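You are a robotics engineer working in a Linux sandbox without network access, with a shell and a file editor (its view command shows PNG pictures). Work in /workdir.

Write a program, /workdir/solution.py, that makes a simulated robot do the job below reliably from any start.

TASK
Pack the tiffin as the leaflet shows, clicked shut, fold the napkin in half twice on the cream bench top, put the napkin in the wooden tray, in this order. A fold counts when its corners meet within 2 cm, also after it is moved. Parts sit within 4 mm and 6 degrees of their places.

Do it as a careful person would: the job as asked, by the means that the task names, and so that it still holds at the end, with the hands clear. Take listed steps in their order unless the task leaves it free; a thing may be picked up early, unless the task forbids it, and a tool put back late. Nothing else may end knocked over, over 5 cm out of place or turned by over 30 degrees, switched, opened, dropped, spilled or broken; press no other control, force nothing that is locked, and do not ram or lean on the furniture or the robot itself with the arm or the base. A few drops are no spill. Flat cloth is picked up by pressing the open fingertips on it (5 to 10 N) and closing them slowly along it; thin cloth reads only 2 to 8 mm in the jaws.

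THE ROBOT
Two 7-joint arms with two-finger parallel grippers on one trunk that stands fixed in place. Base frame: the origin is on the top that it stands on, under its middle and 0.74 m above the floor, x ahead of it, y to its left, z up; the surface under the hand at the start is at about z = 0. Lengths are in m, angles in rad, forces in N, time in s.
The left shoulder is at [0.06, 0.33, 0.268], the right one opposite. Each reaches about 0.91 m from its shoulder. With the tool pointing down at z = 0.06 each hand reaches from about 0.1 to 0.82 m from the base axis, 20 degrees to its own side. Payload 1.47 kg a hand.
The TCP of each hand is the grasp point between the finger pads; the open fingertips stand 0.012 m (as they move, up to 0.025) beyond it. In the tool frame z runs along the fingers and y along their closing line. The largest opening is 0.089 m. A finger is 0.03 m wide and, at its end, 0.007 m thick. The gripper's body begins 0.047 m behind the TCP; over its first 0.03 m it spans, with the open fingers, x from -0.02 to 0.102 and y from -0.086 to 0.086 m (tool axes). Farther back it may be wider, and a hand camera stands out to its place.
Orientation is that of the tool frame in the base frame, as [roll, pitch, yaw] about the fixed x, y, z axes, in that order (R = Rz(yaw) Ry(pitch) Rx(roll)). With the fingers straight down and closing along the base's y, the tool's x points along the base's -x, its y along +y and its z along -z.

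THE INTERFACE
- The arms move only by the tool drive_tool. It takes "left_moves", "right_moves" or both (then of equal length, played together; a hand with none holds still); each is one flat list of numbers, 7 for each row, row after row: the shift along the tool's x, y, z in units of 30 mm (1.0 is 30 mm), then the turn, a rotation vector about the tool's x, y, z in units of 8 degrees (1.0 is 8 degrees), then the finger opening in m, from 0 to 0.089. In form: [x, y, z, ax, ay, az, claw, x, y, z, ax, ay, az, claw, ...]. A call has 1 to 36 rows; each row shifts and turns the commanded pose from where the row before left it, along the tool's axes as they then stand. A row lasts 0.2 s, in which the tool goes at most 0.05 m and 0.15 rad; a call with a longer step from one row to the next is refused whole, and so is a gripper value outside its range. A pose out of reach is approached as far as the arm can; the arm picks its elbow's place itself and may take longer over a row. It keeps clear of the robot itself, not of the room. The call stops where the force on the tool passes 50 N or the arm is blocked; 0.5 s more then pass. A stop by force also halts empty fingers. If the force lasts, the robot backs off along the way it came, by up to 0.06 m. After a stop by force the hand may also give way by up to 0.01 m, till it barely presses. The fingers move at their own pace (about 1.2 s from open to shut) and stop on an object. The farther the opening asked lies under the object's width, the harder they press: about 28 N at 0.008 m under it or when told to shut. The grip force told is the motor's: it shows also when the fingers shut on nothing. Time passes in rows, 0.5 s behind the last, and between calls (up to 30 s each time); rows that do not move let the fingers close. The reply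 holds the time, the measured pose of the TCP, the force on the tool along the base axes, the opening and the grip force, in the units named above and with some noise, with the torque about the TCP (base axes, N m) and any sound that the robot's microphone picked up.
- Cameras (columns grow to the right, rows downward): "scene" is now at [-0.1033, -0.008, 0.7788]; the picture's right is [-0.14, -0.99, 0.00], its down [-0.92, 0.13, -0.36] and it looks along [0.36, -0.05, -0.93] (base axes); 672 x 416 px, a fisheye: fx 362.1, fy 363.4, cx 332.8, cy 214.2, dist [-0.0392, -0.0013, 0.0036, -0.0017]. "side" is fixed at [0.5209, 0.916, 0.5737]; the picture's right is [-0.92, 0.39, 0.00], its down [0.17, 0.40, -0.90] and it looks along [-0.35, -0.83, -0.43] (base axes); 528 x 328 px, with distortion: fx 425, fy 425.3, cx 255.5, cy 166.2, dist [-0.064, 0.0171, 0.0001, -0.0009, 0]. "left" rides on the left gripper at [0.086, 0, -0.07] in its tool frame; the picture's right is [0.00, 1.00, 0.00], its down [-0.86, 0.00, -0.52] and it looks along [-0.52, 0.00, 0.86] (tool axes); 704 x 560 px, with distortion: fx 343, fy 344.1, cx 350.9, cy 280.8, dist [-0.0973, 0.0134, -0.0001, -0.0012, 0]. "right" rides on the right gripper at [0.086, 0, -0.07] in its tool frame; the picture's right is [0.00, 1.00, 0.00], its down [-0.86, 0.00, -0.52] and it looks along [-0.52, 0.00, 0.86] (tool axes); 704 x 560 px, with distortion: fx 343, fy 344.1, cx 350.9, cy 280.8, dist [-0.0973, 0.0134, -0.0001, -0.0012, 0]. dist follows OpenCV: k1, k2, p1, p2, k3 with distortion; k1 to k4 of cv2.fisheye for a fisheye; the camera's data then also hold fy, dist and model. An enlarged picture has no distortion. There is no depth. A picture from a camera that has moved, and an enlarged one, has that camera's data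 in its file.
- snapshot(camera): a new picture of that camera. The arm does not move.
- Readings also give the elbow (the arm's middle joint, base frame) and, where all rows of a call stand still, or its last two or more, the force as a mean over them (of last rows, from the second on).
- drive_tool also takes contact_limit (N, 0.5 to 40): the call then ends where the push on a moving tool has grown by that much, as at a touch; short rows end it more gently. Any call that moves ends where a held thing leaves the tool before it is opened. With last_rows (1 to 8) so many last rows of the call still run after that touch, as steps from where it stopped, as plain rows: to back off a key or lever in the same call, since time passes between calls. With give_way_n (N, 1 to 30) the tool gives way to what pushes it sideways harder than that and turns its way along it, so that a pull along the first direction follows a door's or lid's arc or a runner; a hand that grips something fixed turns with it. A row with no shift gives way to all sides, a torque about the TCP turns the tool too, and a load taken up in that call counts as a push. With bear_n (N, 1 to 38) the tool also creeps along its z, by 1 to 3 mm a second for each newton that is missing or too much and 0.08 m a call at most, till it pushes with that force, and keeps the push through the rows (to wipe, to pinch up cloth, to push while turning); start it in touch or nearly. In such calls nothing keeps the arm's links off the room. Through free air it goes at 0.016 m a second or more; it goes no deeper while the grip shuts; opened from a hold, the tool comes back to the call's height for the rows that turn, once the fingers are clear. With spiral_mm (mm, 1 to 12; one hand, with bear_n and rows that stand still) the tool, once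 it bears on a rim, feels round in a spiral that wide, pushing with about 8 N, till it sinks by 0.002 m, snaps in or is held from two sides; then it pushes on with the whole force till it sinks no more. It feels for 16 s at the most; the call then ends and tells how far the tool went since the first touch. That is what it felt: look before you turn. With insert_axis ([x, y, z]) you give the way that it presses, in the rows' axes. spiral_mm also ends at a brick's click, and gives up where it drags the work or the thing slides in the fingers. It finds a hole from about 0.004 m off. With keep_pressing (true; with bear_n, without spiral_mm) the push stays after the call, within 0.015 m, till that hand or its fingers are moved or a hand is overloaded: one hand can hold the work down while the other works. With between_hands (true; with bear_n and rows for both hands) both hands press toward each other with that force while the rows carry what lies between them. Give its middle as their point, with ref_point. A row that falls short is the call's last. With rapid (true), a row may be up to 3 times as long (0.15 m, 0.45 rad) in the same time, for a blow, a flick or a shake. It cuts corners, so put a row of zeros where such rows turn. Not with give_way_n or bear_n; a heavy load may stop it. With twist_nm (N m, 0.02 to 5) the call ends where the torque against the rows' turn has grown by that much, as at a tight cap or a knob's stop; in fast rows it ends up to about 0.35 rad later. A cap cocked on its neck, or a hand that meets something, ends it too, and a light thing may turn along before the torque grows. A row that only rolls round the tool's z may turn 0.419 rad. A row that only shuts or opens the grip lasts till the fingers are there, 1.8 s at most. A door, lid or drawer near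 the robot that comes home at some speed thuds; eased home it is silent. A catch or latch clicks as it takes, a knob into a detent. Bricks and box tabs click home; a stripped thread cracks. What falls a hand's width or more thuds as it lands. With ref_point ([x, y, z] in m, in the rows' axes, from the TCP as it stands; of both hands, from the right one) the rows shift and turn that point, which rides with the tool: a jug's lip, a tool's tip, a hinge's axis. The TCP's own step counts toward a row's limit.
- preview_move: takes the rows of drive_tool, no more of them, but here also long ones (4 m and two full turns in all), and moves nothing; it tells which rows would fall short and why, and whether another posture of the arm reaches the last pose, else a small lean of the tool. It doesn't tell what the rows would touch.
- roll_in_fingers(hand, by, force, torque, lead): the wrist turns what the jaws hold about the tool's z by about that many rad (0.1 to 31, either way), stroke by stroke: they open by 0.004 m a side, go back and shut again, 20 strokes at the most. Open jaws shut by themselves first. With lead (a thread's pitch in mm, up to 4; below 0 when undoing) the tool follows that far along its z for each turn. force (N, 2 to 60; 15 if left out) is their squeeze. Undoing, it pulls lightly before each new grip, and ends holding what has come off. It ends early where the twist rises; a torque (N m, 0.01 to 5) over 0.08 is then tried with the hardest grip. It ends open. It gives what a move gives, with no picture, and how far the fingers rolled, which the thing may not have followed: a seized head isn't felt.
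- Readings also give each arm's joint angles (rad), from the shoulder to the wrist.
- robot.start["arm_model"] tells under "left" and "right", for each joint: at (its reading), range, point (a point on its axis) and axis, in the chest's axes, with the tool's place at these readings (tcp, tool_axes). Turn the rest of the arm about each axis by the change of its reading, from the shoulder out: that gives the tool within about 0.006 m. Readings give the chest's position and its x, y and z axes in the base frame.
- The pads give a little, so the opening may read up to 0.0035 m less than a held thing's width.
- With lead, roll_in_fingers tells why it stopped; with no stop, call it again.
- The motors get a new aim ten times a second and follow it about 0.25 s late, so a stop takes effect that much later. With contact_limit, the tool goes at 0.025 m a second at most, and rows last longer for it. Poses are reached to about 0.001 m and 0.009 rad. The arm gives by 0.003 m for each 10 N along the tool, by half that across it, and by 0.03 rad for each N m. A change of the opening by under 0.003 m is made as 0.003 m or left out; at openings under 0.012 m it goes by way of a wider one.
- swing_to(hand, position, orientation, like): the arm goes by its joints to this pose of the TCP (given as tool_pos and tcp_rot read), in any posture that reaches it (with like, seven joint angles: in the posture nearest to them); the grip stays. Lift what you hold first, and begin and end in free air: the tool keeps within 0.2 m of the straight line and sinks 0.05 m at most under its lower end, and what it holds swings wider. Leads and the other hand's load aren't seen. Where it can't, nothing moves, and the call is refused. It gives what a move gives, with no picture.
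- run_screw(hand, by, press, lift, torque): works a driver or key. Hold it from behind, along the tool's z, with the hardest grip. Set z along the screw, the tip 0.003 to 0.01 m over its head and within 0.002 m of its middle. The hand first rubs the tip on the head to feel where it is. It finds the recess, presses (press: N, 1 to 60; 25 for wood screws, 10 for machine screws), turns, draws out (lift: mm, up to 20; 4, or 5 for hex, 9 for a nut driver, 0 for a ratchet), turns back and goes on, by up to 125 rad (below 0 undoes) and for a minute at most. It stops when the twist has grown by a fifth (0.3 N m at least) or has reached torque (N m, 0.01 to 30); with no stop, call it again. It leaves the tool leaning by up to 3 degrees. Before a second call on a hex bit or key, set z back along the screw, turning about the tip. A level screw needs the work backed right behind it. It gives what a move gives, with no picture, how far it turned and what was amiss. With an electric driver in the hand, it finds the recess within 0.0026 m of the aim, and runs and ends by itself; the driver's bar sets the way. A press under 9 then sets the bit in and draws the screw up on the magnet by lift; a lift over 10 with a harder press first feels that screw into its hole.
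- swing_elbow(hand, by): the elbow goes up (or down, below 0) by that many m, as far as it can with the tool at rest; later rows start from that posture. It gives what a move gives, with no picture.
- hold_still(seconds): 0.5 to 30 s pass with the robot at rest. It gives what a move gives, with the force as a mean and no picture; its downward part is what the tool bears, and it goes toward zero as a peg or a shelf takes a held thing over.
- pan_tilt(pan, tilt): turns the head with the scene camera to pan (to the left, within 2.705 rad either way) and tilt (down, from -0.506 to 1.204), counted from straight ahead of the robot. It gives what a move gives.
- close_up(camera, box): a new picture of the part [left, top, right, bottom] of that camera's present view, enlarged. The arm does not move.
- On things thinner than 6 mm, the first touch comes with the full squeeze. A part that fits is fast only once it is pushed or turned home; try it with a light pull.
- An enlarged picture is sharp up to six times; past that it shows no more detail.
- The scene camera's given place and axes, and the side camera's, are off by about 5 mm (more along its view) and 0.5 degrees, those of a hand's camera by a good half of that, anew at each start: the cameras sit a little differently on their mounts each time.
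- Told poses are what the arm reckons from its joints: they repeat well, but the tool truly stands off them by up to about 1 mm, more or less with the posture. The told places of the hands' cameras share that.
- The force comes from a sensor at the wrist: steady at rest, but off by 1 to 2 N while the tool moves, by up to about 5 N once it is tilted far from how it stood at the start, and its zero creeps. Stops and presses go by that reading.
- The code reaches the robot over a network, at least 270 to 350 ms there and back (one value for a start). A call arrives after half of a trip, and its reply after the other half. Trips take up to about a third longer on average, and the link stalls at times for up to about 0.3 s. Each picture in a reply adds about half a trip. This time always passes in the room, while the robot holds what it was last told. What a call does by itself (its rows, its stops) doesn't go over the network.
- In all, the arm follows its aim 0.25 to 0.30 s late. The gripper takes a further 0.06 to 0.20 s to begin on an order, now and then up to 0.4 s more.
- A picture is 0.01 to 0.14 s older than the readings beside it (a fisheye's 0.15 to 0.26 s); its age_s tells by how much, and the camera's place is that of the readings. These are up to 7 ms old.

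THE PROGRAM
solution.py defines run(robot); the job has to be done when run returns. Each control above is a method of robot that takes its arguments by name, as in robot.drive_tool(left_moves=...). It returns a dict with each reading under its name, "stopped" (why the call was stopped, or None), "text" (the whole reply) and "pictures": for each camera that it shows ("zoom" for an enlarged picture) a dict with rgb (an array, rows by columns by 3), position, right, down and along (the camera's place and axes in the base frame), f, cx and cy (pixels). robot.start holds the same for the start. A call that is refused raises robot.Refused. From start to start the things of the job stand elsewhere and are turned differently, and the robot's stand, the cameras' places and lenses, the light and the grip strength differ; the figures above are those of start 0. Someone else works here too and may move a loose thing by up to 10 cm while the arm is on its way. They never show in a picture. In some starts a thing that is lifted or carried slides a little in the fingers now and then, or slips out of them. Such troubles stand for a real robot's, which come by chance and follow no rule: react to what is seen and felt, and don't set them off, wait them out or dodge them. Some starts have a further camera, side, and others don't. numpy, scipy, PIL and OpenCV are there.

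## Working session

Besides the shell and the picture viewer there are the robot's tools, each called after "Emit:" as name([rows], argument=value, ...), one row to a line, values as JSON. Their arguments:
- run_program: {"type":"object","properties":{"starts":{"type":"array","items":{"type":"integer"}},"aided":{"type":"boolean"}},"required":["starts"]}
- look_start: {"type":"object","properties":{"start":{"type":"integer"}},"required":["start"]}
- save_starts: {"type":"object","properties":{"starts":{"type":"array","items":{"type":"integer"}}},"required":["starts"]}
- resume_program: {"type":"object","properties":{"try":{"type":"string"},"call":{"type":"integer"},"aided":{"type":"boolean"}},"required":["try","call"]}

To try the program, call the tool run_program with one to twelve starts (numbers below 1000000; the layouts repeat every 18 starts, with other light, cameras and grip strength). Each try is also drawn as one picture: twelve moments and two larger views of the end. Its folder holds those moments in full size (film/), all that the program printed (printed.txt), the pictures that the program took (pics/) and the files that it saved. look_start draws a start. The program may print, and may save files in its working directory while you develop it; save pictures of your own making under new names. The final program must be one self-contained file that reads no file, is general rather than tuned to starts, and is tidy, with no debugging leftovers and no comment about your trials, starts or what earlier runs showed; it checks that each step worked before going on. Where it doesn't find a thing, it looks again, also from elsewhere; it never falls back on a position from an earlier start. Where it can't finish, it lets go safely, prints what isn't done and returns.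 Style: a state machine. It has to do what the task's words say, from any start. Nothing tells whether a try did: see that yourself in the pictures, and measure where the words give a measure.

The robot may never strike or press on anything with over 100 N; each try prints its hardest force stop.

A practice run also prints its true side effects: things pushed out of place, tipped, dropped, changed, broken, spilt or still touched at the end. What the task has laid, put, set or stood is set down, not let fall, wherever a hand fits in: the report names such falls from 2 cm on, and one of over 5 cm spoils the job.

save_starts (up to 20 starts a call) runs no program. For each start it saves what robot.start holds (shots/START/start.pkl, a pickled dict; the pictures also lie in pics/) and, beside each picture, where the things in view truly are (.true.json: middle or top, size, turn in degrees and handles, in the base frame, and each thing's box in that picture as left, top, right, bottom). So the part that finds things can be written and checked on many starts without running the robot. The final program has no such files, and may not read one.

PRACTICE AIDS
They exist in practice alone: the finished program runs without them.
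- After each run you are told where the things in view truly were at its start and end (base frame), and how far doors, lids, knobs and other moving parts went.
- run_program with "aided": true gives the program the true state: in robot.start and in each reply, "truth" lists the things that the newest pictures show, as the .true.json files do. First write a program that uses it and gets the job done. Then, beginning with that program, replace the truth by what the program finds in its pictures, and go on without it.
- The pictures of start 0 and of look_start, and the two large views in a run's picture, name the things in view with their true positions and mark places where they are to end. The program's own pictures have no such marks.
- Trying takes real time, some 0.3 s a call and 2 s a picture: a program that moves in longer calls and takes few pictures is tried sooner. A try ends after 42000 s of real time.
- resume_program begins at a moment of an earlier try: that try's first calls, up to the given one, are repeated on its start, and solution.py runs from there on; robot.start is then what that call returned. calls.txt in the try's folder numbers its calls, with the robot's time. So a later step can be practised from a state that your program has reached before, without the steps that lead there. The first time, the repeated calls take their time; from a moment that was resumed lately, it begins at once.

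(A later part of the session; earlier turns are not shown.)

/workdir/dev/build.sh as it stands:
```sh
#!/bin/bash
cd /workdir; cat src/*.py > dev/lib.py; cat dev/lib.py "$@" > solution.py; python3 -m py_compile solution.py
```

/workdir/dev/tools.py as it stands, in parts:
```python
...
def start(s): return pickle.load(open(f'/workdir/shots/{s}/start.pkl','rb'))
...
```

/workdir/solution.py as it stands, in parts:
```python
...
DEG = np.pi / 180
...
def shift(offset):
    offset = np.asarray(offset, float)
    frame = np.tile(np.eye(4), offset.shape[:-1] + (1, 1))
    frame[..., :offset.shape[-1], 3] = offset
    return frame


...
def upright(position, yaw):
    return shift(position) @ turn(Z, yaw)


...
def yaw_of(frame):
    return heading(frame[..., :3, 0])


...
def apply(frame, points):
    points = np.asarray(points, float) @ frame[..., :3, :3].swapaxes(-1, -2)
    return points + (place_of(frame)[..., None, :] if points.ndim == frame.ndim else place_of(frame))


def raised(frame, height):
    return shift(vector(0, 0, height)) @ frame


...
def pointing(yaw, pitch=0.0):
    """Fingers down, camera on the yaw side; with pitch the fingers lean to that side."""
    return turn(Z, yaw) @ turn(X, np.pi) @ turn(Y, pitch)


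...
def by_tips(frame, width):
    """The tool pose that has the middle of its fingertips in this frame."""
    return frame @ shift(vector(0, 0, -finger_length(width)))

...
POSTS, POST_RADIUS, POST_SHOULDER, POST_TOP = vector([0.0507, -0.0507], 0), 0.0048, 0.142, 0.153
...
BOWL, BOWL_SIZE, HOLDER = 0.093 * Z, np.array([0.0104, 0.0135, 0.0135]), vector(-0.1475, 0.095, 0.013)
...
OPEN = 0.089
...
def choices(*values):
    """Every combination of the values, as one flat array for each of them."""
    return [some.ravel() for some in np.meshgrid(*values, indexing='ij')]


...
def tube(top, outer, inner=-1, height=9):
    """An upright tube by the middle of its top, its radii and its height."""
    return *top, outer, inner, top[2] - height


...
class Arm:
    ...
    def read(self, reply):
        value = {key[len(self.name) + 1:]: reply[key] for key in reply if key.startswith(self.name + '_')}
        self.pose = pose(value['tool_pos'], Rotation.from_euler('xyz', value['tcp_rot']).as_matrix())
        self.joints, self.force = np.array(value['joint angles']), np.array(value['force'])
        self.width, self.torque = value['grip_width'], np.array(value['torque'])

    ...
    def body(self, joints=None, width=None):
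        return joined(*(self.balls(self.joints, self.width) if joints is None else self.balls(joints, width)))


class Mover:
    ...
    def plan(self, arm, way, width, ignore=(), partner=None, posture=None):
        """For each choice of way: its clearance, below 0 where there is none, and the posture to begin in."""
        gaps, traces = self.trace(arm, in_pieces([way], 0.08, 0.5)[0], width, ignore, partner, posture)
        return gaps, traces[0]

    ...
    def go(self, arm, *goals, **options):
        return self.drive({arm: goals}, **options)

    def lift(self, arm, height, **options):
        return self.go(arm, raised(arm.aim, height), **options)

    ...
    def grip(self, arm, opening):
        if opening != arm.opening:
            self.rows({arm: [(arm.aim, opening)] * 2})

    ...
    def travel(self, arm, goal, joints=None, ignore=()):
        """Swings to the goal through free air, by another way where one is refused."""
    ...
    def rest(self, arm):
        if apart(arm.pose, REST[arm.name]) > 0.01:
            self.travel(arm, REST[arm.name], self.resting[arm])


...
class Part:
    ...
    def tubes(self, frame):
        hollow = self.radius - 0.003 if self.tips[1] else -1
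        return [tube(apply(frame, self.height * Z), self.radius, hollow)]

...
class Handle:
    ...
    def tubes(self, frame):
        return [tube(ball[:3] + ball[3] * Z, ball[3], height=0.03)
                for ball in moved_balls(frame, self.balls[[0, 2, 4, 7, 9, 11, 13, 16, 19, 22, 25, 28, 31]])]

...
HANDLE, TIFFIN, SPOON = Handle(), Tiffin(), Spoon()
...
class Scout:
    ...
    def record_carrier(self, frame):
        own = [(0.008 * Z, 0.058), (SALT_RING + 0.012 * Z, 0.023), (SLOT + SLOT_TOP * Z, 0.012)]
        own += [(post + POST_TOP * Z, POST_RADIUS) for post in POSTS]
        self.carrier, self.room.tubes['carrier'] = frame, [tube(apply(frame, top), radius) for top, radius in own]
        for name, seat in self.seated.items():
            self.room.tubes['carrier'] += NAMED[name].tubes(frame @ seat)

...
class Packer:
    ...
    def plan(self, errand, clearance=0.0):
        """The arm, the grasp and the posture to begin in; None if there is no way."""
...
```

Emit:
run_program(starts=[36,38,39,41,42,43,44,46,47,49,51,53], aided=true)

```text
start 36: the program ran to its end; ended at 114 s after 45 calls; force stops 0; side effects: none; picture: runs/124_start36/film.png
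truly, at the start (base frame, m): tiffin carrier middle [0.337, -0.1, 0.077], turned -47.0 degrees; yellow tin middle [0.459, 0.267, 0.029], turned -85.0 degrees; green tin middle [0.467, 0.115, 0.029], turned -90.0 degrees; red tin middle [0.35, 0.235, 0.029], turned -90.0 degrees; pickle pot middle [0.26, 0.272, 0.022], turned -90.0 degrees; steel cover middle [0.35, 0.115, 0.022], turned -90.0 degrees; tiffin spoon middle [0.209, 0.27, 0.066], turned -90.0 degrees; salt pot middle [0.26, 0.208, 0.027], turned -90.0 degrees; pickle lid middle [0.26, 0.145, 0.016], turned 90.0 degrees; carrying handle middle [0.113, 0.155, 0.007], turned -118.0 degrees; salt lid middle [0.26, 0.077, 0.016], turned 90.0 degrees; napkin middle [0.356, -0.279, 0.014], its own corners [[0.338, -0.331, 0.001], [0.257, -0.278, 0.03], [0.316, -0.133, 0.001], [0.498, -0.3, 0.0]], 40% lying open; cream bench top top [0.332, -0.175, 0.0], turned 90.0 degrees; napkin tray top [0.311, -0.555, 0.005], turned -101.0 degrees; leaflet middle [0.589, -0.278, 0.133], turned -95.0 degrees; yellow chopping board middle [0.352, 0.175, 0.023], turned -90.0 degrees
truly, at the end (base frame, m): tiffin carrier middle [0.322, -0.072, 0.077], turned -54.0 degrees; yellow tin middle [0.459, 0.267, 0.029], turned -85.0 degrees; green tin middle [0.467, 0.115, 0.029], turned -90.0 degrees; red tin middle [0.35, 0.235, 0.029], turned -90.0 degrees; pickle pot middle [0.26, 0.272, 0.022], turned -90.0 degrees; steel cover middle [0.35, 0.115, 0.022], turned -90.0 degrees; tiffin spoon middle [0.209, 0.27, 0.066], turned -90.0 degrees; salt pot middle [0.26, 0.208, 0.027], turned -90.0 degrees; pickle lid middle [0.26, 0.145, 0.016], turned 90.0 degrees; carrying handle middle [0.113, 0.155, 0.007], turned -118.0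 degrees; salt lid middle [0.26, 0.077, 0.016], turned 90.0 degrees; napkin middle [0.356, -0.279, 0.014], its own corners [[0.338, -0.331, 0.001], [0.257, -0.278, 0.03], [0.316, -0.133, 0.001], [0.498, -0.3, 0.0]], 40% lying open; cream bench top top [0.332, -0.175, 0.0], turned 90.0 degrees; napkin tray top [0.311, -0.555, 0.005], turned -101.0 degrees; yellow chopping board middle [0.352, 0.175, 0.023], turned -90.0 degrees; leaflet middle [0.589, -0.278, 0.133], turned -95.0 degrees
: Traceback (most recent call last):
  File "solution.py", line 2810, in run
    away(job); layer_notes(job,s); state=job.first_fold
    
NameError: name 'away' is not defined

start 38: the program ran to its end; ended at 120 s after 47 calls; force stops 0; side effects: none; picture: runs/124_start38/film.png
truly, at the start (base frame, m): tiffin carrier middle [0.328, 0.181, 0.077], turned -31.0 degrees; yellow tin middle [0.467, 0.535, 0.029], turned -90.0 degrees; green tin middle [0.467, 0.415, 0.029], turned -90.0 degrees; red tin middle [0.35, 0.535, 0.029], turned -90.0 degrees; pickle pot middle [0.26, 0.572, 0.022], turned -90.0 degrees; steel cover middle [0.35, 0.415, 0.022], turned -90.0 degrees; tiffin spoon middle [0.209, 0.57, 0.066], turned -90.0 degrees; salt pot middle [0.26, 0.508, 0.027], turned -90.0 degrees; pickle lid middle [0.26, 0.445, 0.016], turned 90.0 degrees; carrying handle middle [0.17, 0.498, 0.015], turned 160.0 degrees; salt lid middle [0.26, 0.377, 0.016], turned 90.0 degrees; napkin middle [0.355, 0.018, 0.015], its own corners [[0.338, -0.032, 0.001], [0.257, 0.022, 0.03], [0.318, 0.166, 0.009], [0.483, -0.007, 0.001]], 41% lying open; cream bench top top [0.332, 0.125, 0.0], turned 90.0 degrees; napkin tray top [0.319, -0.227, 0.005], turned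 -88.0 degrees; leaflet middle [0.598, 0.008, 0.133], turned -87.0 degrees; wooden tray middle [0.319, -0.227, 0.011], turned -88.0 degrees
truly, at the end (base frame, m): tiffin carrier middle [0.309, 0.22, 0.077], turned -32.0 degrees; yellow tin middle [0.467, 0.535, 0.029], turned -90.0 degrees; green tin middle [0.467, 0.415, 0.029], turned -90.0 degrees; red tin middle [0.35, 0.535, 0.029], turned -90.0 degrees; pickle pot middle [0.26, 0.572, 0.022], turned -90.0 degrees; steel cover middle [0.35, 0.415, 0.022], turned -90.0 degrees; tiffin spoon middle [0.209, 0.57, 0.066], turned -90.0 degrees; salt pot middle [0.26, 0.508, 0.027], turned -90.0 degrees; pickle lid middle [0.26, 0.445, 0.016], turned 90.0 degrees; carrying handle middle [0.17, 0.498, 0.015], turned 160.0 degrees; salt lid middle [0.26, 0.377, 0.016], turned 90.0 degrees; napkin middle [0.355, 0.018, 0.015], its own corners [[0.338, -0.032, 0.001], [0.257, 0.022, 0.03], [0.317, 0.167, 0.001], [0.483, -0.007, 0.001]], 41% lying open; cream bench top top [0.332, 0.125, 0.0], turned 90.0 degrees; napkin tray top [0.319, -0.227, 0.005], turned -88.0 degrees; yellow chopping board middle [0.352, 0.475, 0.023], turned -90.0 degrees; leaflet middle [0.598, 0.008, 0.133], turned -87.0 degrees
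: Traceback (most recent call last):
  File "solution.py", line 2810, in run
    away(job); layer_notes(job,s); state=job.first_fold
    
NameError: name 'away' is not defined

start 39: the program ran to its end; ended at 123 s after 50 calls; force stops 0; side effects: none; picture: runs/124_start39/film.png
truly, at the start (base frame, m): tiffin carrier middle [0.334, 0.198, 0.077], turned -71.0 degrees; yellow tin middle [0.467, 0.535, 0.029], turned -90.0 degrees; green tin middle [0.467, 0.415, 0.029], turned -90.0 degrees; red tin middle [0.35, 0.535, 0.029], turned -90.0 degrees; pickle pot middle [0.26, 0.572, 0.022], turned -90.0 degrees; steel cover middle [0.35, 0.415, 0.022], turned -90.0 degrees; tiffin spoon middle [0.209, 0.57, 0.066], turned -90.0 degrees; salt pot middle [0.26, 0.508, 0.027], turned -90.0 degrees; pickle lid middle [0.26, 0.445, 0.016], turned 90.0 degrees; carrying handle middle [0.138, 0.514, 0.007], turned -94.0 degrees; salt lid middle [0.26, 0.377, 0.016], turned 90.0 degrees; napkin middle [0.355, 0.02, 0.015], its own corners [[0.338, -0.031, 0.001], [0.256, 0.022, 0.03], [0.313, 0.161, 0.019], [0.499, -0.002, 0.0]], 39% lying open; cream bench top top [0.332, 0.125, 0.0], turned 90.0 degrees; napkin tray top [0.329, -0.225, 0.005], turned -90.0 degrees; leaflet middle [0.591, 0.012, 0.133], turned -92.0 degrees; wooden tray middle [0.329, -0.225, 0.011], turned -90.0 degrees
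truly, at the end (base frame, m): tiffin carrier middle [0.332, 0.237, 0.077], turned -70.0 degrees; yellow tin middle [0.467, 0.535, 0.029], turned -90.0 degrees; green tin middle [0.467, 0.415, 0.029], turned -90.0 degrees; red tin middle [0.35, 0.535, 0.029], turned -90.0 degrees; pickle pot middle [0.26, 0.572, 0.022], turned -90.0 degrees; steel cover middle [0.35, 0.415, 0.022], turned -90.0 degrees; tiffin spoon middle [0.209, 0.57, 0.066], turned -90.0 degrees; salt pot middle [0.26, 0.508, 0.027], turned -90.0 degrees; pickle lid middle [0.26, 0.445, 0.016], turned 90.0 degrees; carrying handle middle [0.138, 0.514, 0.007], turned -94.0 degrees; salt lid middle [0.26, 0.377, 0.016], turned 90.0 degrees; napkin middle [0.355, 0.021, 0.014], its own corners [[0.338, -0.031, 0.001], [0.256, 0.022, 0.03], [0.311, 0.164, 0.001], [0.499, -0.002, 0.0]], 40% lying open; cream bench top top [0.332, 0.125, 0.0], turned 90.0 degrees; napkin tray top [0.329, -0.225, 0.005], turned -90.0 degrees; yellow chopping board middle [0.352, 0.475, 0.023], turned -90.0 degrees; leaflet middle [0.591, 0.012, 0.133], turned -92.0 degrees
: Traceback (most recent call last):
  File "solution.py", line 2810, in run
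    away(job); layer_notes(job,s); state=job.first_fold
    
NameError: name 'away' is not defined

start 41: the program ran to its end; ended at 123 s after 51 calls; force stops 0; side effects: none; picture: runs/124_start41/film.png
truly, at the start (base frame, m): tiffin carrier middle [0.271, 0.188, 0.077], turned -104.0 degrees; yellow tin middle [0.459, 0.515, 0.029], turned -94.0 degrees; green tin middle [0.451, 0.395, 0.029], turned -94.0 degrees; red tin middle [0.343, 0.523, 0.029], turned -94.0 degrees; pickle pot middle [0.256, 0.566, 0.022], turned -94.0 degrees; steel cover middle [0.334, 0.403, 0.022], turned -94.0 degrees; tiffin spoon middle [0.205, 0.568, 0.066], turned -94.0 degrees; salt pot middle [0.251, 0.502, 0.027], turned -94.0 degrees; pickle lid middle [0.247, 0.439, 0.016], turned 86.0 degrees; carrying handle middle [0.153, 0.507, 0.014], turned 143.0 degrees; salt lid middle [0.242, 0.372, 0.016], turned 86.0 degrees; napkin middle [0.356, 0.02, 0.014], its own corners [[0.338, -0.031, 0.001], [0.256, 0.022, 0.03], [0.314, 0.165, 0.01], [0.506, -0.016, 0.003]], 42% lying open; cream bench top top [0.332, 0.125, 0.0], turned 90.0 degrees; napkin tray top [0.326, -0.224, 0.005], turned -88.0 degrees; leaflet middle [0.615, 0.078, 0.133], turned -91.0 degrees; wooden tray middle [0.326, -0.224, 0.011], turned -88.0 degrees
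truly, at the end (base frame, m): tiffin carrier middle [0.247, 0.217, 0.077], turned -105.0 degrees; yellow tin middle [0.459, 0.515, 0.029], turned -94.0 degrees; green tin middle [0.451, 0.395, 0.029], turned -94.0 degrees; red tin middle [0.343, 0.523, 0.029], turned -94.0 degrees; pickle pot middle [0.256, 0.566, 0.022], turned -94.0 degrees; steel cover middle [0.334, 0.403, 0.022], turned -94.0 degrees; tiffin spoon middle [0.205, 0.568, 0.066], turned -94.0 degrees; salt pot middle [0.251, 0.502, 0.027], turned -94.0 degrees; pickle lid middle [0.247, 0.439, 0.016], turned 86.0 degrees; carrying handle middle [0.153, 0.507, 0.014], turned 143.0 degrees; salt lid middle [0.242, 0.372, 0.016], turned 86.0 degrees; napkin middle [0.356, 0.02, 0.014], its own corners [[0.338, -0.031, 0.001], [0.256, 0.022, 0.03], [0.313, 0.166, 0.001], [0.506, -0.016, 0.003]], 42% lying open; cream bench top top [0.332, 0.125, 0.0], turned 90.0 degrees; napkin tray top [0.326, -0.224, 0.005], turned -88.0 degrees; yellow chopping board middle [0.341, 0.463, 0.023], turned -94.0 degrees; leaflet middle [0.615, 0.078, 0.133], turned -91.0 degrees
: Traceback (most recent call last):
  File "solution.py", line 2810, in run
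    away(job); layer_notes(job,s); state=job.first_fold
    
NameError: name 'away' is not defined

start 42: the program ran to its end; ended at 120 s after 48 calls; force stops 0; side effects: none; picture: runs/124_start42/film.png
truly, at the start (base frame, m): tiffin carrier middle [0.325, -0.078, 0.077], turned 115.0 degrees; yellow tin middle [0.459, 0.233, 0.029], turned -90.0 degrees; green tin middle [0.458, 0.113, 0.029], turned -90.0 degrees; red tin middle [0.342, 0.266, 0.029], turned 176.0 degrees; pickle pot middle [0.252, 0.271, 0.022], turned -90.0 degrees; steel cover middle [0.341, 0.114, 0.022], turned -90.0 degrees; tiffin spoon middle [0.201, 0.27, 0.066], turned -90.0 degrees; salt pot middle [0.224, 0.213, 0.027], turned 171.0 degrees; pickle lid middle [0.252, 0.144, 0.016], turned 90.0 degrees; carrying handle middle [0.146, 0.168, 0.007], turned 102.0 degrees; salt lid middle [0.251, 0.076, 0.016], turned 90.0 degrees; napkin middle [0.355, -0.281, 0.014], its own corners [[0.338, -0.331, 0.001], [0.257, -0.277, 0.03], [0.315, -0.147, 0.022], [0.478, -0.305, 0.001]], 39% lying open; cream bench top top [0.332, -0.175, 0.0], turned 90.0 degrees; napkin tray top [0.26, -0.611, 0.005], turned -93.0 degrees; leaflet middle [0.577, -0.263, 0.133], turned -92.0 degrees; yellow chopping board middle [0.344, 0.174, 0.023], turned -90.0 degrees
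truly, at the end (base frame, m): tiffin carrier middle [0.374, -0.033, 0.077], turned 117.0 degrees; yellow tin middle [0.459, 0.233, 0.029], turned -90.0 degrees; green tin middle [0.458, 0.113, 0.029], turned -90.0 degrees; red tin middle [0.342, 0.266, 0.029], turned 176.0 degrees; pickle pot middle [0.252, 0.271, 0.022], turned -90.0 degrees; steel cover middle [0.341, 0.114, 0.022], turned -90.0 degrees; tiffin spoon middle [0.201, 0.27, 0.066], turned -90.0 degrees; salt pot middle [0.224, 0.213, 0.027], turned 171.0 degrees; pickle lid middle [0.252, 0.144, 0.016], turned 90.0 degrees; carrying handle middle [0.146, 0.168, 0.007], turned 102.0 degrees; salt lid middle [0.251, 0.076, 0.016], turned 90.0 degrees; napkin middle [0.355, -0.281, 0.014], its own corners [[0.338, -0.331, 0.001], [0.257, -0.277, 0.03], [0.314, -0.135, 0.001], [0.478, -0.305, 0.001]], 40% lying open; cream bench top top [0.332, -0.175, 0.0], turned 90.0 degrees; napkin tray top [0.26, -0.611, 0.005], turned -93.0 degrees; yellow chopping board middle [0.344, 0.174, 0.023], turned -90.0 degrees; leaflet middle [0.577, -0.263, 0.133], turned -92.0 degrees
: Traceback (most recent call last):
  File "solution.py", line 2810, in run
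    away(job); layer_notes(job,s); state=job.first_fold
    
NameError: name 'away' is not defined

start 43: the program ran to its end; ended at 122 s after 48 calls; force stops 0; side effects: none; picture: runs/124_start43/film.png
truly, at the start (base frame, m): tiffin carrier middle [0.37, 0.217, 0.077], turned 174.0 degrees; yellow tin middle [0.467, 0.535, 0.029], turned -90.0 degrees; green tin middle [0.466, 0.392, 0.029], turned 170.0 degrees; red tin middle [0.35, 0.535, 0.029], turned -90.0 degrees; pickle pot middle [0.26, 0.572, 0.022], turned -90.0 degrees; steel cover middle [0.35, 0.415, 0.022], turned -90.0 degrees; tiffin spoon middle [0.209, 0.57, 0.066], turned -90.0 degrees; salt pot middle [0.26, 0.508, 0.027], turned -90.0 degrees; pickle lid middle [0.26, 0.445, 0.016], turned 90.0 degrees; carrying handle middle [0.105, 0.463, 0.007], turned -61.0 degrees; salt lid middle [0.236, 0.345, 0.014], turned 68.0 degrees; napkin middle [0.356, 0.02, 0.014], its own corners [[0.338, -0.031, 0.001], [0.256, 0.022, 0.03], [0.316, 0.167, 0.002], [0.502, -0.007, 0.0]], 41% lying open; cream bench top top [0.332, 0.125, 0.0], turned 90.0 degrees; napkin tray top [0.332, -0.26, 0.005], turned -90.0 degrees; leaflet middle [0.598, 0.063, 0.133], turned -93.0 degrees; wooden tray middle [0.332, -0.26, 0.011], turned -90.0 degrees
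truly, at the end (base frame, m): tiffin carrier middle [0.384, 0.267, 0.077], turned 143.0 degrees; yellow tin middle [0.467, 0.535, 0.029], turned -90.0 degrees; green tin middle [0.466, 0.392, 0.029], turned 170.0 degrees; red tin middle [0.35, 0.535, 0.029], turned -90.0 degrees; pickle pot middle [0.26, 0.572, 0.022], turned -90.0 degrees; steel cover middle [0.35, 0.415, 0.022], turned -90.0 degrees; tiffin spoon middle [0.209, 0.57, 0.066], turned -90.0 degrees; salt pot middle [0.26, 0.508, 0.027], turned -90.0 degrees; pickle lid middle [0.26, 0.445, 0.016], turned 90.0 degrees; carrying handle middle [0.105, 0.463, 0.007], turned -61.0 degrees; salt lid middle [0.236, 0.345, 0.014], turned 68.0 degrees; napkin middle [0.356, 0.021, 0.014], its own corners [[0.338, -0.031, 0.001], [0.256, 0.022, 0.03], [0.314, 0.166, 0.001], [0.502, -0.007, 0.0]], 41% lying open; cream bench top top [0.332, 0.125, 0.0], turned 90.0 degrees; napkin tray top [0.332, -0.26, 0.005], turned -90.0 degrees; yellow chopping board middle [0.352, 0.475, 0.023], turned -90.0 degrees; leaflet middle [0.598, 0.063, 0.133], turned -93.0 degrees
: Traceback (most recent call last):
  File "solution.py", line 2810, in run
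    away(job); layer_notes(job,s); state=job.first_fold
    
NameError: name 'away' is not defined

start 44: the program ran to its end; ended at 77 s after 30 calls; force stops 0; side effects: none; picture: runs/124_start44/film.png
truly, at the start (base frame, m): tiffin carrier middle [0.311, 0.247, 0.077], turned 177.0 degrees; yellow tin middle [0.456, 0.579, 0.029], turned -6.0 degrees; green tin middle [0.466, 0.393, 0.029], turned -22.0 degrees; red tin middle [0.337, 0.558, 0.029], turned -2.0 degrees; pickle pot middle [0.25, 0.57, 0.022], turned -88.0 degrees; steel cover middle [0.346, 0.416, 0.022], turned -88.0 degrees; tiffin spoon middle [0.199, 0.566, 0.066], turned -88.0 degrees; salt pot middle [0.253, 0.506, 0.027], turned -88.0 degrees; pickle lid middle [0.255, 0.443, 0.016], turned 92.0 degrees; carrying handle middle [0.112, 0.441, 0.007], turned -34.0 degrees; salt lid middle [0.257, 0.375, 0.016], turned 92.0 degrees; napkin middle [0.355, 0.021, 0.014], its own corners [[0.338, -0.031, 0.001], [0.256, 0.022, 0.03], [0.315, 0.167, 0.001], [0.493, 0.004, 0.0]], 40% lying open; cream bench top top [0.332, 0.125, 0.0], turned 90.0 degrees; napkin tray top [0.315, -0.224, 0.005], turned -90.0 degrees; leaflet middle [0.579, 0.043, 0.133], turned -85.0 degrees; red tape gun middle [0.241, 0.939, 0.029], turned 10.0 degrees
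truly, at the end (base frame, m): tiffin carrier middle [0.311, 0.247, 0.077], turned 177.0 degrees; yellow tin middle [0.456, 0.579, 0.029], turned -6.0 degrees; green tin middle [0.466, 0.393, 0.029], turned -22.0 degrees; red tin middle [0.337, 0.558, 0.029], turned -2.0 degrees; pickle pot middle [0.25, 0.57, 0.022], turned -88.0 degrees; steel cover middle [0.346, 0.416, 0.022], turned -88.0 degrees; tiffin spoon middle [0.199, 0.566, 0.066], turned -88.0 degrees; salt pot middle [0.253, 0.506, 0.027], turned -88.0 degrees; pickle lid middle [0.255, 0.443, 0.016], turned 92.0 degrees; carrying handle middle [0.112, 0.441, 0.007], turned -34.0 degrees; salt lid middle [0.257, 0.375, 0.016], turned 92.0 degrees; napkin middle [0.355, 0.021, 0.014], its own corners [[0.338, -0.031, 0.001], [0.256, 0.022, 0.03], [0.315, 0.167, 0.001], [0.493, 0.004, 0.0]], 40% lying open; cream bench top top [0.332, 0.125, 0.0], turned 90.0 degrees; napkin tray top [0.315, -0.224, 0.005], turned -90.0 degrees; yellow chopping board middle [0.346, 0.476, 0.023], turned -88.0 degrees; leaflet middle [0.579, 0.043, 0.133], turned -85.0 degrees
: Traceback (most recent call last):
  File "solution.py", line 2810, in run
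    away(job); layer_notes(job,s); state=job.first_fold
    
NameError: name 'away' is not defined

start 46: the program ran to its end; ended at 111 s after 44 calls; force stops 0; side effects: none; picture: runs/124_start46/film.png
truly, at the start (base frame, m): tiffin carrier middle [0.357, 0.014, 0.077], turned -10.0 degrees; yellow tin middle [0.46, 0.382, 0.029], turned 92.0 degrees; green tin middle [0.449, 0.24, 0.029], turned 91.0 degrees; red tin middle [0.348, 0.334, 0.029], turned -89.0 degrees; pickle pot middle [0.258, 0.37, 0.022], turned -89.0 degrees; steel cover middle [0.349, 0.214, 0.022], turned -89.0 degrees; tiffin spoon middle [0.207, 0.368, 0.066], turned -89.0 degrees; salt pot middle [0.258, 0.306, 0.027], turned -89.0 degrees; pickle lid middle [0.259, 0.243, 0.016], turned 91.0 degrees; carrying handle middle [0.129, 0.197, 0.007], turned 31.0 degrees; salt lid middle [0.217, 0.157, 0.016], turned -63.0 degrees; napkin middle [0.356, -0.18, 0.014], its own corners [[0.338, -0.231, 0.001], [0.256, -0.178, 0.03], [0.312, -0.037, 0.012], [0.507, -0.213, 0.0]], 41% lying open; cream bench top top [0.332, -0.075, 0.0], turned 90.0 degrees; napkin tray top [0.308, -0.428, 0.005], turned -84.0 degrees; yellow chopping board middle [0.351, 0.274, 0.023], turned -89.0 degrees; leaflet middle [0.599, -0.186, 0.133], turned -89.0 degrees
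truly, at the end (base frame, m): tiffin carrier middle [0.345, 0.025, 0.077], turned -30.0 degrees; yellow tin middle [0.46, 0.382, 0.029], turned 92.0 degrees; green tin middle [0.449, 0.24, 0.029], turned 91.0 degrees; red tin middle [0.348, 0.334, 0.029], turned -89.0 degrees; pickle pot middle [0.258, 0.37, 0.022], turned -89.0 degrees; steel cover middle [0.349, 0.214, 0.022], turned -89.0 degrees; tiffin spoon middle [0.207, 0.368, 0.066], turned -89.0 degrees; salt pot middle [0.258, 0.306, 0.027], turned -89.0 degrees; pickle lid middle [0.259, 0.243, 0.016], turned 91.0 degrees; carrying handle middle [0.129, 0.197, 0.007], turned 31.0 degrees; salt lid middle [0.217, 0.157, 0.016], turned -63.0 degrees; napkin middle [0.356, -0.179, 0.014], its own corners [[0.338, -0.231, 0.001], [0.256, -0.178, 0.03], [0.312, -0.041, 0.014], [0.507, -0.213, 0.0]], 41% lying open; cream bench top top [0.332, -0.075, 0.0], turned 90.0 degrees; napkin tray top [0.308, -0.428, 0.005], turned -84.0 degrees; yellow chopping board middle [0.351, 0.274, 0.023], turned -89.0 degrees; leaflet middle [0.599, -0.186, 0.133], turned -89.0 degrees
: Traceback (most recent call last):
  File "solution.py", line 2810, in run
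    away(job); layer_notes(job,s); state=job.first_fold
    
NameError: name 'away' is not defined

start 47: the program ran to its end; ended at 114 s after 45 calls; force stops 0; side effects: none; picture: runs/124_start47/film.png
truly, at the start (base frame, m): tiffin carrier middle [0.324, 0.013, 0.077], turned -7.0 degrees; yellow tin middle [0.467, 0.335, 0.029], turned -90.0 degrees; green tin middle [0.467, 0.215, 0.029], turned -90.0 degrees; red tin middle [0.35, 0.335, 0.029], turned -90.0 degrees; pickle pot middle [0.268, 0.374, 0.022], turned -116.0 degrees; steel cover middle [0.35, 0.215, 0.022], turned -90.0 degrees; tiffin spoon middle [0.209, 0.37, 0.066], turned -90.0 degrees; salt pot middle [0.26, 0.308, 0.027], turned -90.0 degrees; pickle lid middle [0.26, 0.245, 0.016], turned 90.0 degrees; carrying handle middle [0.147, 0.217, 0.013], turned 21.0 degrees; salt lid middle [0.26, 0.177, 0.016], turned 90.0 degrees; napkin middle [0.357, -0.18, 0.014], its own corners [[0.338, -0.231, 0.001], [0.256, -0.178, 0.03], [0.318, -0.038, 0.02], [0.508, -0.217, 0.003]], 42% lying open; cream bench top top [0.332, -0.075, 0.0], turned 90.0 degrees; napkin tray top [0.308, -0.456, 0.005], turned -82.0 degrees; leaflet middle [0.602, -0.094, 0.133], turned -87.0 degrees; yellow chopping board middle [0.352, 0.275, 0.023], turned -90.0 degrees
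truly, at the end (base frame, m): tiffin carrier middle [0.305, 0.019, 0.077], turned -19.0 degrees; yellow tin middle [0.467, 0.335, 0.029], turned -90.0 degrees; green tin middle [0.467, 0.215, 0.029], turned -90.0 degrees; red tin middle [0.35, 0.335, 0.029], turned -90.0 degrees; pickle pot middle [0.268, 0.374, 0.022], turned -116.0 degrees; steel cover middle [0.35, 0.215, 0.022], turned -90.0 degrees; tiffin spoon middle [0.209, 0.37, 0.066], turned -90.0 degrees; salt pot middle [0.26, 0.308, 0.027], turned -90.0 degrees; pickle lid middle [0.26, 0.245, 0.016], turned 90.0 degrees; carrying handle middle [0.147, 0.217, 0.013], turned 21.0 degrees; salt lid middle [0.26, 0.177, 0.016], turned 90.0 degrees; napkin middle [0.357, -0.18, 0.014], its own corners [[0.338, -0.231, 0.001], [0.257, -0.178, 0.03], [0.315, -0.034, 0.001], [0.508, -0.217, 0.003]], 42% lying open; cream bench top top [0.332, -0.075, 0.0], turned 90.0 degrees; napkin tray top [0.308, -0.456, 0.005], turned -82.0 degrees; yellow chopping board middle [0.352, 0.275, 0.023], turned -90.0 degrees; leaflet middle [0.602, -0.094, 0.133], turned -87.0 degrees
: Traceback (most recent call last):
  File "solution.py", line 2810, in run
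    away(job); layer_notes(job,s); state=job.first_fold
    
NameError: name 'away' is not defined

start 49: the program ran to its end; ended at 114 s after 47 calls; force stops 0; side effects: none; picture: runs/124_start49/film.png
truly, at the start (base frame, m): tiffin carrier middle [0.367, 0.217, 0.077], turned 0.0 degrees; yellow tin middle [0.464, 0.558, 0.029], turned 98.0 degrees; green tin middle [0.467, 0.415, 0.029], turned -90.0 degrees; red tin middle [0.35, 0.535, 0.029], turned -90.0 degrees; pickle pot middle [0.26, 0.572, 0.022], turned -90.0 degrees; steel cover middle [0.35, 0.415, 0.022], turned -90.0 degrees; tiffin spoon middle [0.209, 0.57, 0.066], turned -90.0 degrees; salt pot middle [0.26, 0.508, 0.027], turned -90.0 degrees; pickle lid middle [0.26, 0.445, 0.016], turned 90.0 degrees; carrying handle middle [0.14, 0.552, 0.007], turned 66.0 degrees; salt lid middle [0.26, 0.377, 0.016], turned 90.0 degrees; napkin middle [0.355, 0.02, 0.014], its own corners [[0.338, -0.031, 0.001], [0.256, 0.022, 0.03], [0.316, 0.165, 0.001], [0.506, -0.015, 0.002]], 41% lying open; cream bench top top [0.332, 0.125, 0.0], turned 90.0 degrees; napkin tray top [0.316, -0.258, 0.005], turned -91.0 degrees; leaflet middle [0.602, 0.049, 0.133], turned -88.0 degrees; wooden tray middle [0.316, -0.258, 0.011], turned -91.0 degrees
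truly, at the end (base frame, m): tiffin carrier middle [0.359, 0.244, 0.077], turned -23.0 degrees; yellow tin middle [0.464, 0.558, 0.029], turned 98.0 degrees; green tin middle [0.467, 0.415, 0.029], turned -90.0 degrees; red tin middle [0.35, 0.535, 0.029], turned -90.0 degrees; pickle pot middle [0.26, 0.572, 0.022], turned -90.0 degrees; steel cover middle [0.35, 0.415, 0.022], turned -90.0 degrees; tiffin spoon middle [0.209, 0.57, 0.066], turned -90.0 degrees; salt pot middle [0.26, 0.508, 0.027], turned -90.0 degrees; pickle lid middle [0.26, 0.445, 0.016], turned 90.0 degrees; carrying handle middle [0.14, 0.552, 0.007], turned 66.0 degrees; salt lid middle [0.26, 0.377, 0.016], turned 90.0 degrees; napkin middle [0.355, 0.02, 0.014], its own corners [[0.338, -0.031, 0.001], [0.256, 0.022, 0.03], [0.31, 0.164, 0.001], [0.506, -0.015, 0.002]], 41% lying open; cream bench top top [0.332, 0.125, 0.0], turned 90.0 degrees; napkin tray top [0.316, -0.258, 0.005], turned -91.0 degrees; yellow chopping board middle [0.352, 0.475, 0.023], turned -90.0 degrees; leaflet middle [0.602, 0.049, 0.133], turned -88.0 degrees
: Traceback (most recent call last):
  File "solution.py", line 2810, in run
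    away(job); layer_notes(job,s); state=job.first_fold
    
NameError: name 'away' is not defined

start 51: the program ran to its end; ended at 81 s after 32 calls; force stops 0; side effects: none; picture: runs/124_start51/film.png
truly, at the start (base frame, m): tiffin carrier middle [0.364, 0.229, 0.077], turned 69.0 degrees; yellow tin middle [0.467, 0.535, 0.029], turned -90.0 degrees; green tin middle [0.467, 0.415, 0.029], turned -90.0 degrees; red tin middle [0.35, 0.535, 0.029], turned -90.0 degrees; pickle pot middle [0.26, 0.572, 0.022], turned -90.0 degrees; steel cover middle [0.35, 0.415, 0.022], turned -90.0 degrees; tiffin spoon middle [0.209, 0.57, 0.066], turned -90.0 degrees; salt pot middle [0.26, 0.508, 0.027], turned -90.0 degrees; pickle lid middle [0.247, 0.419, 0.016], turned 20.0 degrees; carrying handle middle [0.141, 0.475, 0.007], turned 103.0 degrees; salt lid middle [0.224, 0.358, 0.016], turned 88.0 degrees; napkin middle [0.356, 0.02, 0.014], its own corners [[0.338, -0.031, 0.001], [0.256, 0.02, 0.026], [0.322, 0.168, 0.001], [0.48, -0.002, 0.001]], 40% lying open; cream bench top top [0.332, 0.125, 0.0], turned 90.0 degrees; napkin tray top [0.313, -0.199, 0.005], turned -80.0 degrees; leaflet middle [0.58, 0.026, 0.133], turned -91.0 degrees; wooden tray middle [0.313, -0.199, 0.011], turned -80.0 degrees
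truly, at the end (base frame, m): tiffin carrier middle [0.364, 0.229, 0.077], turned 69.0 degrees; yellow tin middle [0.467, 0.535, 0.029], turned -90.0 degrees; green tin middle [0.467, 0.415, 0.029], turned -90.0 degrees; red tin middle [0.35, 0.535, 0.029], turned -90.0 degrees; pickle pot middle [0.26, 0.572, 0.022], turned -90.0 degrees; steel cover middle [0.35, 0.415, 0.022], turned -90.0 degrees; tiffin spoon middle [0.209, 0.57, 0.066], turned -90.0 degrees; salt pot middle [0.26, 0.508, 0.027], turned -90.0 degrees; pickle lid middle [0.247, 0.419, 0.016], turned 20.0 degrees; carrying handle middle [0.141, 0.475, 0.007], turned 103.0 degrees; salt lid middle [0.224, 0.358, 0.016], turned 88.0 degrees; napkin middle [0.356, 0.02, 0.014], its own corners [[0.338, -0.031, 0.001], [0.256, 0.02, 0.026], [0.322, 0.168, 0.001], [0.48, -0.002, 0.001]], 40% lying open; cream bench top top [0.332, 0.125, 0.0], turned 90.0 degrees; napkin tray top [0.313, -0.199, 0.005], turned -80.0 degrees; yellow chopping board middle [0.352, 0.475, 0.023], turned -90.0 degrees; leaflet middle [0.58, 0.026, 0.133], turned -91.0 degrees
: Traceback (most recent call last):
  File "solution.py", line 2810, in run
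    away(job); layer_notes(job,s); state=job.first_fold
    
NameError: name 'away' is not defined

start 53: the program ran to its end; ended at 128 s after 51 calls; force stops 0; side effects: none; picture: runs/124_start53/film.png
truly, at the start (base frame, m): tiffin carrier middle [0.309, 0.25, 0.077], turned -102.0 degrees; yellow tin middle [0.417, 0.585, 0.029], turned -90.0 degrees; green tin middle [0.417, 0.465, 0.029], turned -90.0 degrees; red tin middle [0.307, 0.613, 0.029], turned 103.0 degrees; pickle pot middle [0.21, 0.622, 0.022], turned -90.0 degrees; steel cover middle [0.307, 0.505, 0.022], turned -91.0 degrees; tiffin spoon middle [0.159, 0.62, 0.066], turned -90.0 degrees; salt pot middle [0.206, 0.509, 0.027], turned -4.0 degrees; pickle lid middle [0.295, 0.403, 0.016], turned 152.0 degrees; carrying handle middle [0.098, 0.454, 0.012], turned -44.0 degrees; salt lid middle [0.21, 0.427, 0.016], turned 90.0 degrees; napkin middle [0.306, 0.07, 0.015], its own corners [[0.288, 0.019, 0.001], [0.206, 0.072, 0.03], [0.262, 0.203, 0.031], [0.458, 0.036, 0.003]], 39% lying open; cream bench top top [0.282, 0.175, 0.0], turned 90.0 degrees; napkin tray top [0.264, -0.183, 0.005], turned -85.0 degrees; leaflet middle [0.555, 0.062, 0.133], turned -91.0 degrees; wooden tray middle [0.264, -0.183, 0.011], turned -85.0 degrees
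truly, at the end (base frame, m): tiffin carrier middle [0.313, 0.292, 0.077], turned -100.0 degrees; yellow tin middle [0.417, 0.585, 0.029], turned -90.0 degrees; green tin middle [0.417, 0.465, 0.029], turned -90.0 degrees; red tin middle [0.307, 0.613, 0.029], turned 103.0 degrees; pickle pot middle [0.21, 0.622, 0.022], turned -90.0 degrees; steel cover middle [0.307, 0.505, 0.022], turned -91.0 degrees; tiffin spoon middle [0.159, 0.62, 0.066], turned -90.0 degrees; salt pot middle [0.206, 0.509, 0.027], turned -4.0 degrees; pickle lid middle [0.295, 0.403, 0.016], turned 152.0 degrees; carrying handle middle [0.098, 0.454, 0.012], turned -44.0 degrees; salt lid middle [0.21, 0.427, 0.016], turned 90.0 degrees; napkin middle [0.306, 0.07, 0.014], its own corners [[0.288, 0.019, 0.001], [0.206, 0.072, 0.03], [0.262, 0.214, 0.001], [0.458, 0.036, 0.003]], 41% lying open; cream bench top top [0.282, 0.175, 0.0], turned 90.0 degrees; napkin tray top [0.264, -0.183, 0.005], turned -85.0 degrees; yellow chopping board middle [0.302, 0.525, 0.023], turned -90.0 degrees; leaflet middle [0.555, 0.062, 0.133], turned -91.0 degrees
: Traceback (most recent call last):
  File "solution.py", line 2810, in run
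    away(job); layer_notes(job,s); state=job.first_fold
    
NameError: name 'away' is not defined
```

```bash
cd /workdir; cat > dev/e_away.py <<'E'
# napkin-only experiment: the empty carrier is put beyond the board
def away(job):
    m,k=job.mover,job.scout; arm=m.left; start=k.carrier; b=m.room.board
    post,side=choices((0,1),np.array([90,-90])*DEG); g=by_tips(shift(POSTS[post]+0.112*Z)@pointing(side),0.0096)
    goal=upright((0.4,b[1,3]+0.26,0),yaw_of(start)); mid=upright((0.38,start[1,3],0.08),yaw_of(start))
    way=[raised(start@g,0.07),start@g,raised(start@g,0.08),mid@g,raised(goal@g,0.08),raised(goal@g,0.004)]
    gaps,post=m.plan(arm,way,0.04,['carrier'],m.right.body(m.resting[m.right],OPEN)); i=gaps.argmax(); way=[w[i] for w in way]
    m.rest(m.right); m.travel(arm,way[0],post[i]); m.grip(arm,0.04); m.go(arm,way[1]); m.grip(arm,0)
    with suppress(Setback): m.go(arm,*way[2:],step=0.025)
    m.grip(arm,0.04); m.lift(arm,0.1); k.record_carrier(goal)
    m.room.tubes['parts']=[tube(apply(b,(dx,0,0.05)),0.11) for dx in (-0.06,0.06)]+SPOON.tubes(b@shift(HOLDER))
E
cat > dev/names.py <<'E'
# undefined globals, unknown self.attributes and unused definitions of solution.py
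import ast, builtins, dis, re, sys, types
src = open('/workdir/solution.py').read(); G = {'__name__': 'solution'}; exec(compile(src, 'solution.py', 'exec'), G)
def walk(code):
    for i in dis.get_instructions(code):
        if i.opname == 'LOAD_GLOBAL' and i.argval not in G and not hasattr(builtins, i.argval): print('UNDEFINED', i.argval, 'in', code.co_name)
    for c in code.co_consts:
        if isinstance(c, types.CodeType): walk(c)
walk(compile(src, 'solution.py', 'exec'))
tree = ast.parse(src); known = {n.name for n in ast.walk(tree) if isinstance(n, ast.FunctionDef)} | {n.attr for n in ast.walk(tree) if isinstance(n, ast.Attribute) and isinstance(n.ctx, ast.Store)} | {n.id for n in ast.walk(tree) if isinstance(n, ast.Name) and isinstance(n.ctx, ast.Store)}
owners = {'self', 'mover', 'folder', 'packer', 'scout', 'eyes', 'room', 'arm', 'job', 'gingham'}
for n in ast.walk(tree):
    if isinstance(n, ast.Attribute) and n.attr not in known and not n.attr.startswith('__') and (getattr(n.value, 'id', None) in owners or getattr(n.value, 'attr', None) in owners): print('UNKNOWN', n.attr, 'line', n.lineno)
if sys.argv[1:]:
    names = {n.name for n in ast.walk(tree) if isinstance(n, (ast.FunctionDef, ast.ClassDef))} | {n.id for s in tree.body if isinstance(s, ast.Assign) for n in ast.walk(s) if isinstance(n, ast.Name) and isinstance(n.ctx, ast.Store)}
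    print('unused:', sorted(n for n in names if len(re.findall(r'\b' + n + r'\b', src)) < 2 and not n.startswith('__')))
E
echo 'python3 dev/names.py' >> dev/build.sh; head -c 300 dev/e_n.py; dev/build.sh dev/x_common.py dev/x_job.py dev/e_u.py dev/e_away.py dev/e_n.py
```

```text
def run(robot):
    try:
        job=Job(robot); s=hook(job,robot); f=job.folder; name,values=VARIANTS.get(START,('',{})); print(name,end=': '); globals().update(values)
        for n in range(3):
            if attempt(job.survey,n): break
        attempt(job.uncover,0)
        for n in range(3):
 UNDEFINED V in run
UNKNOWN max line 2342
```

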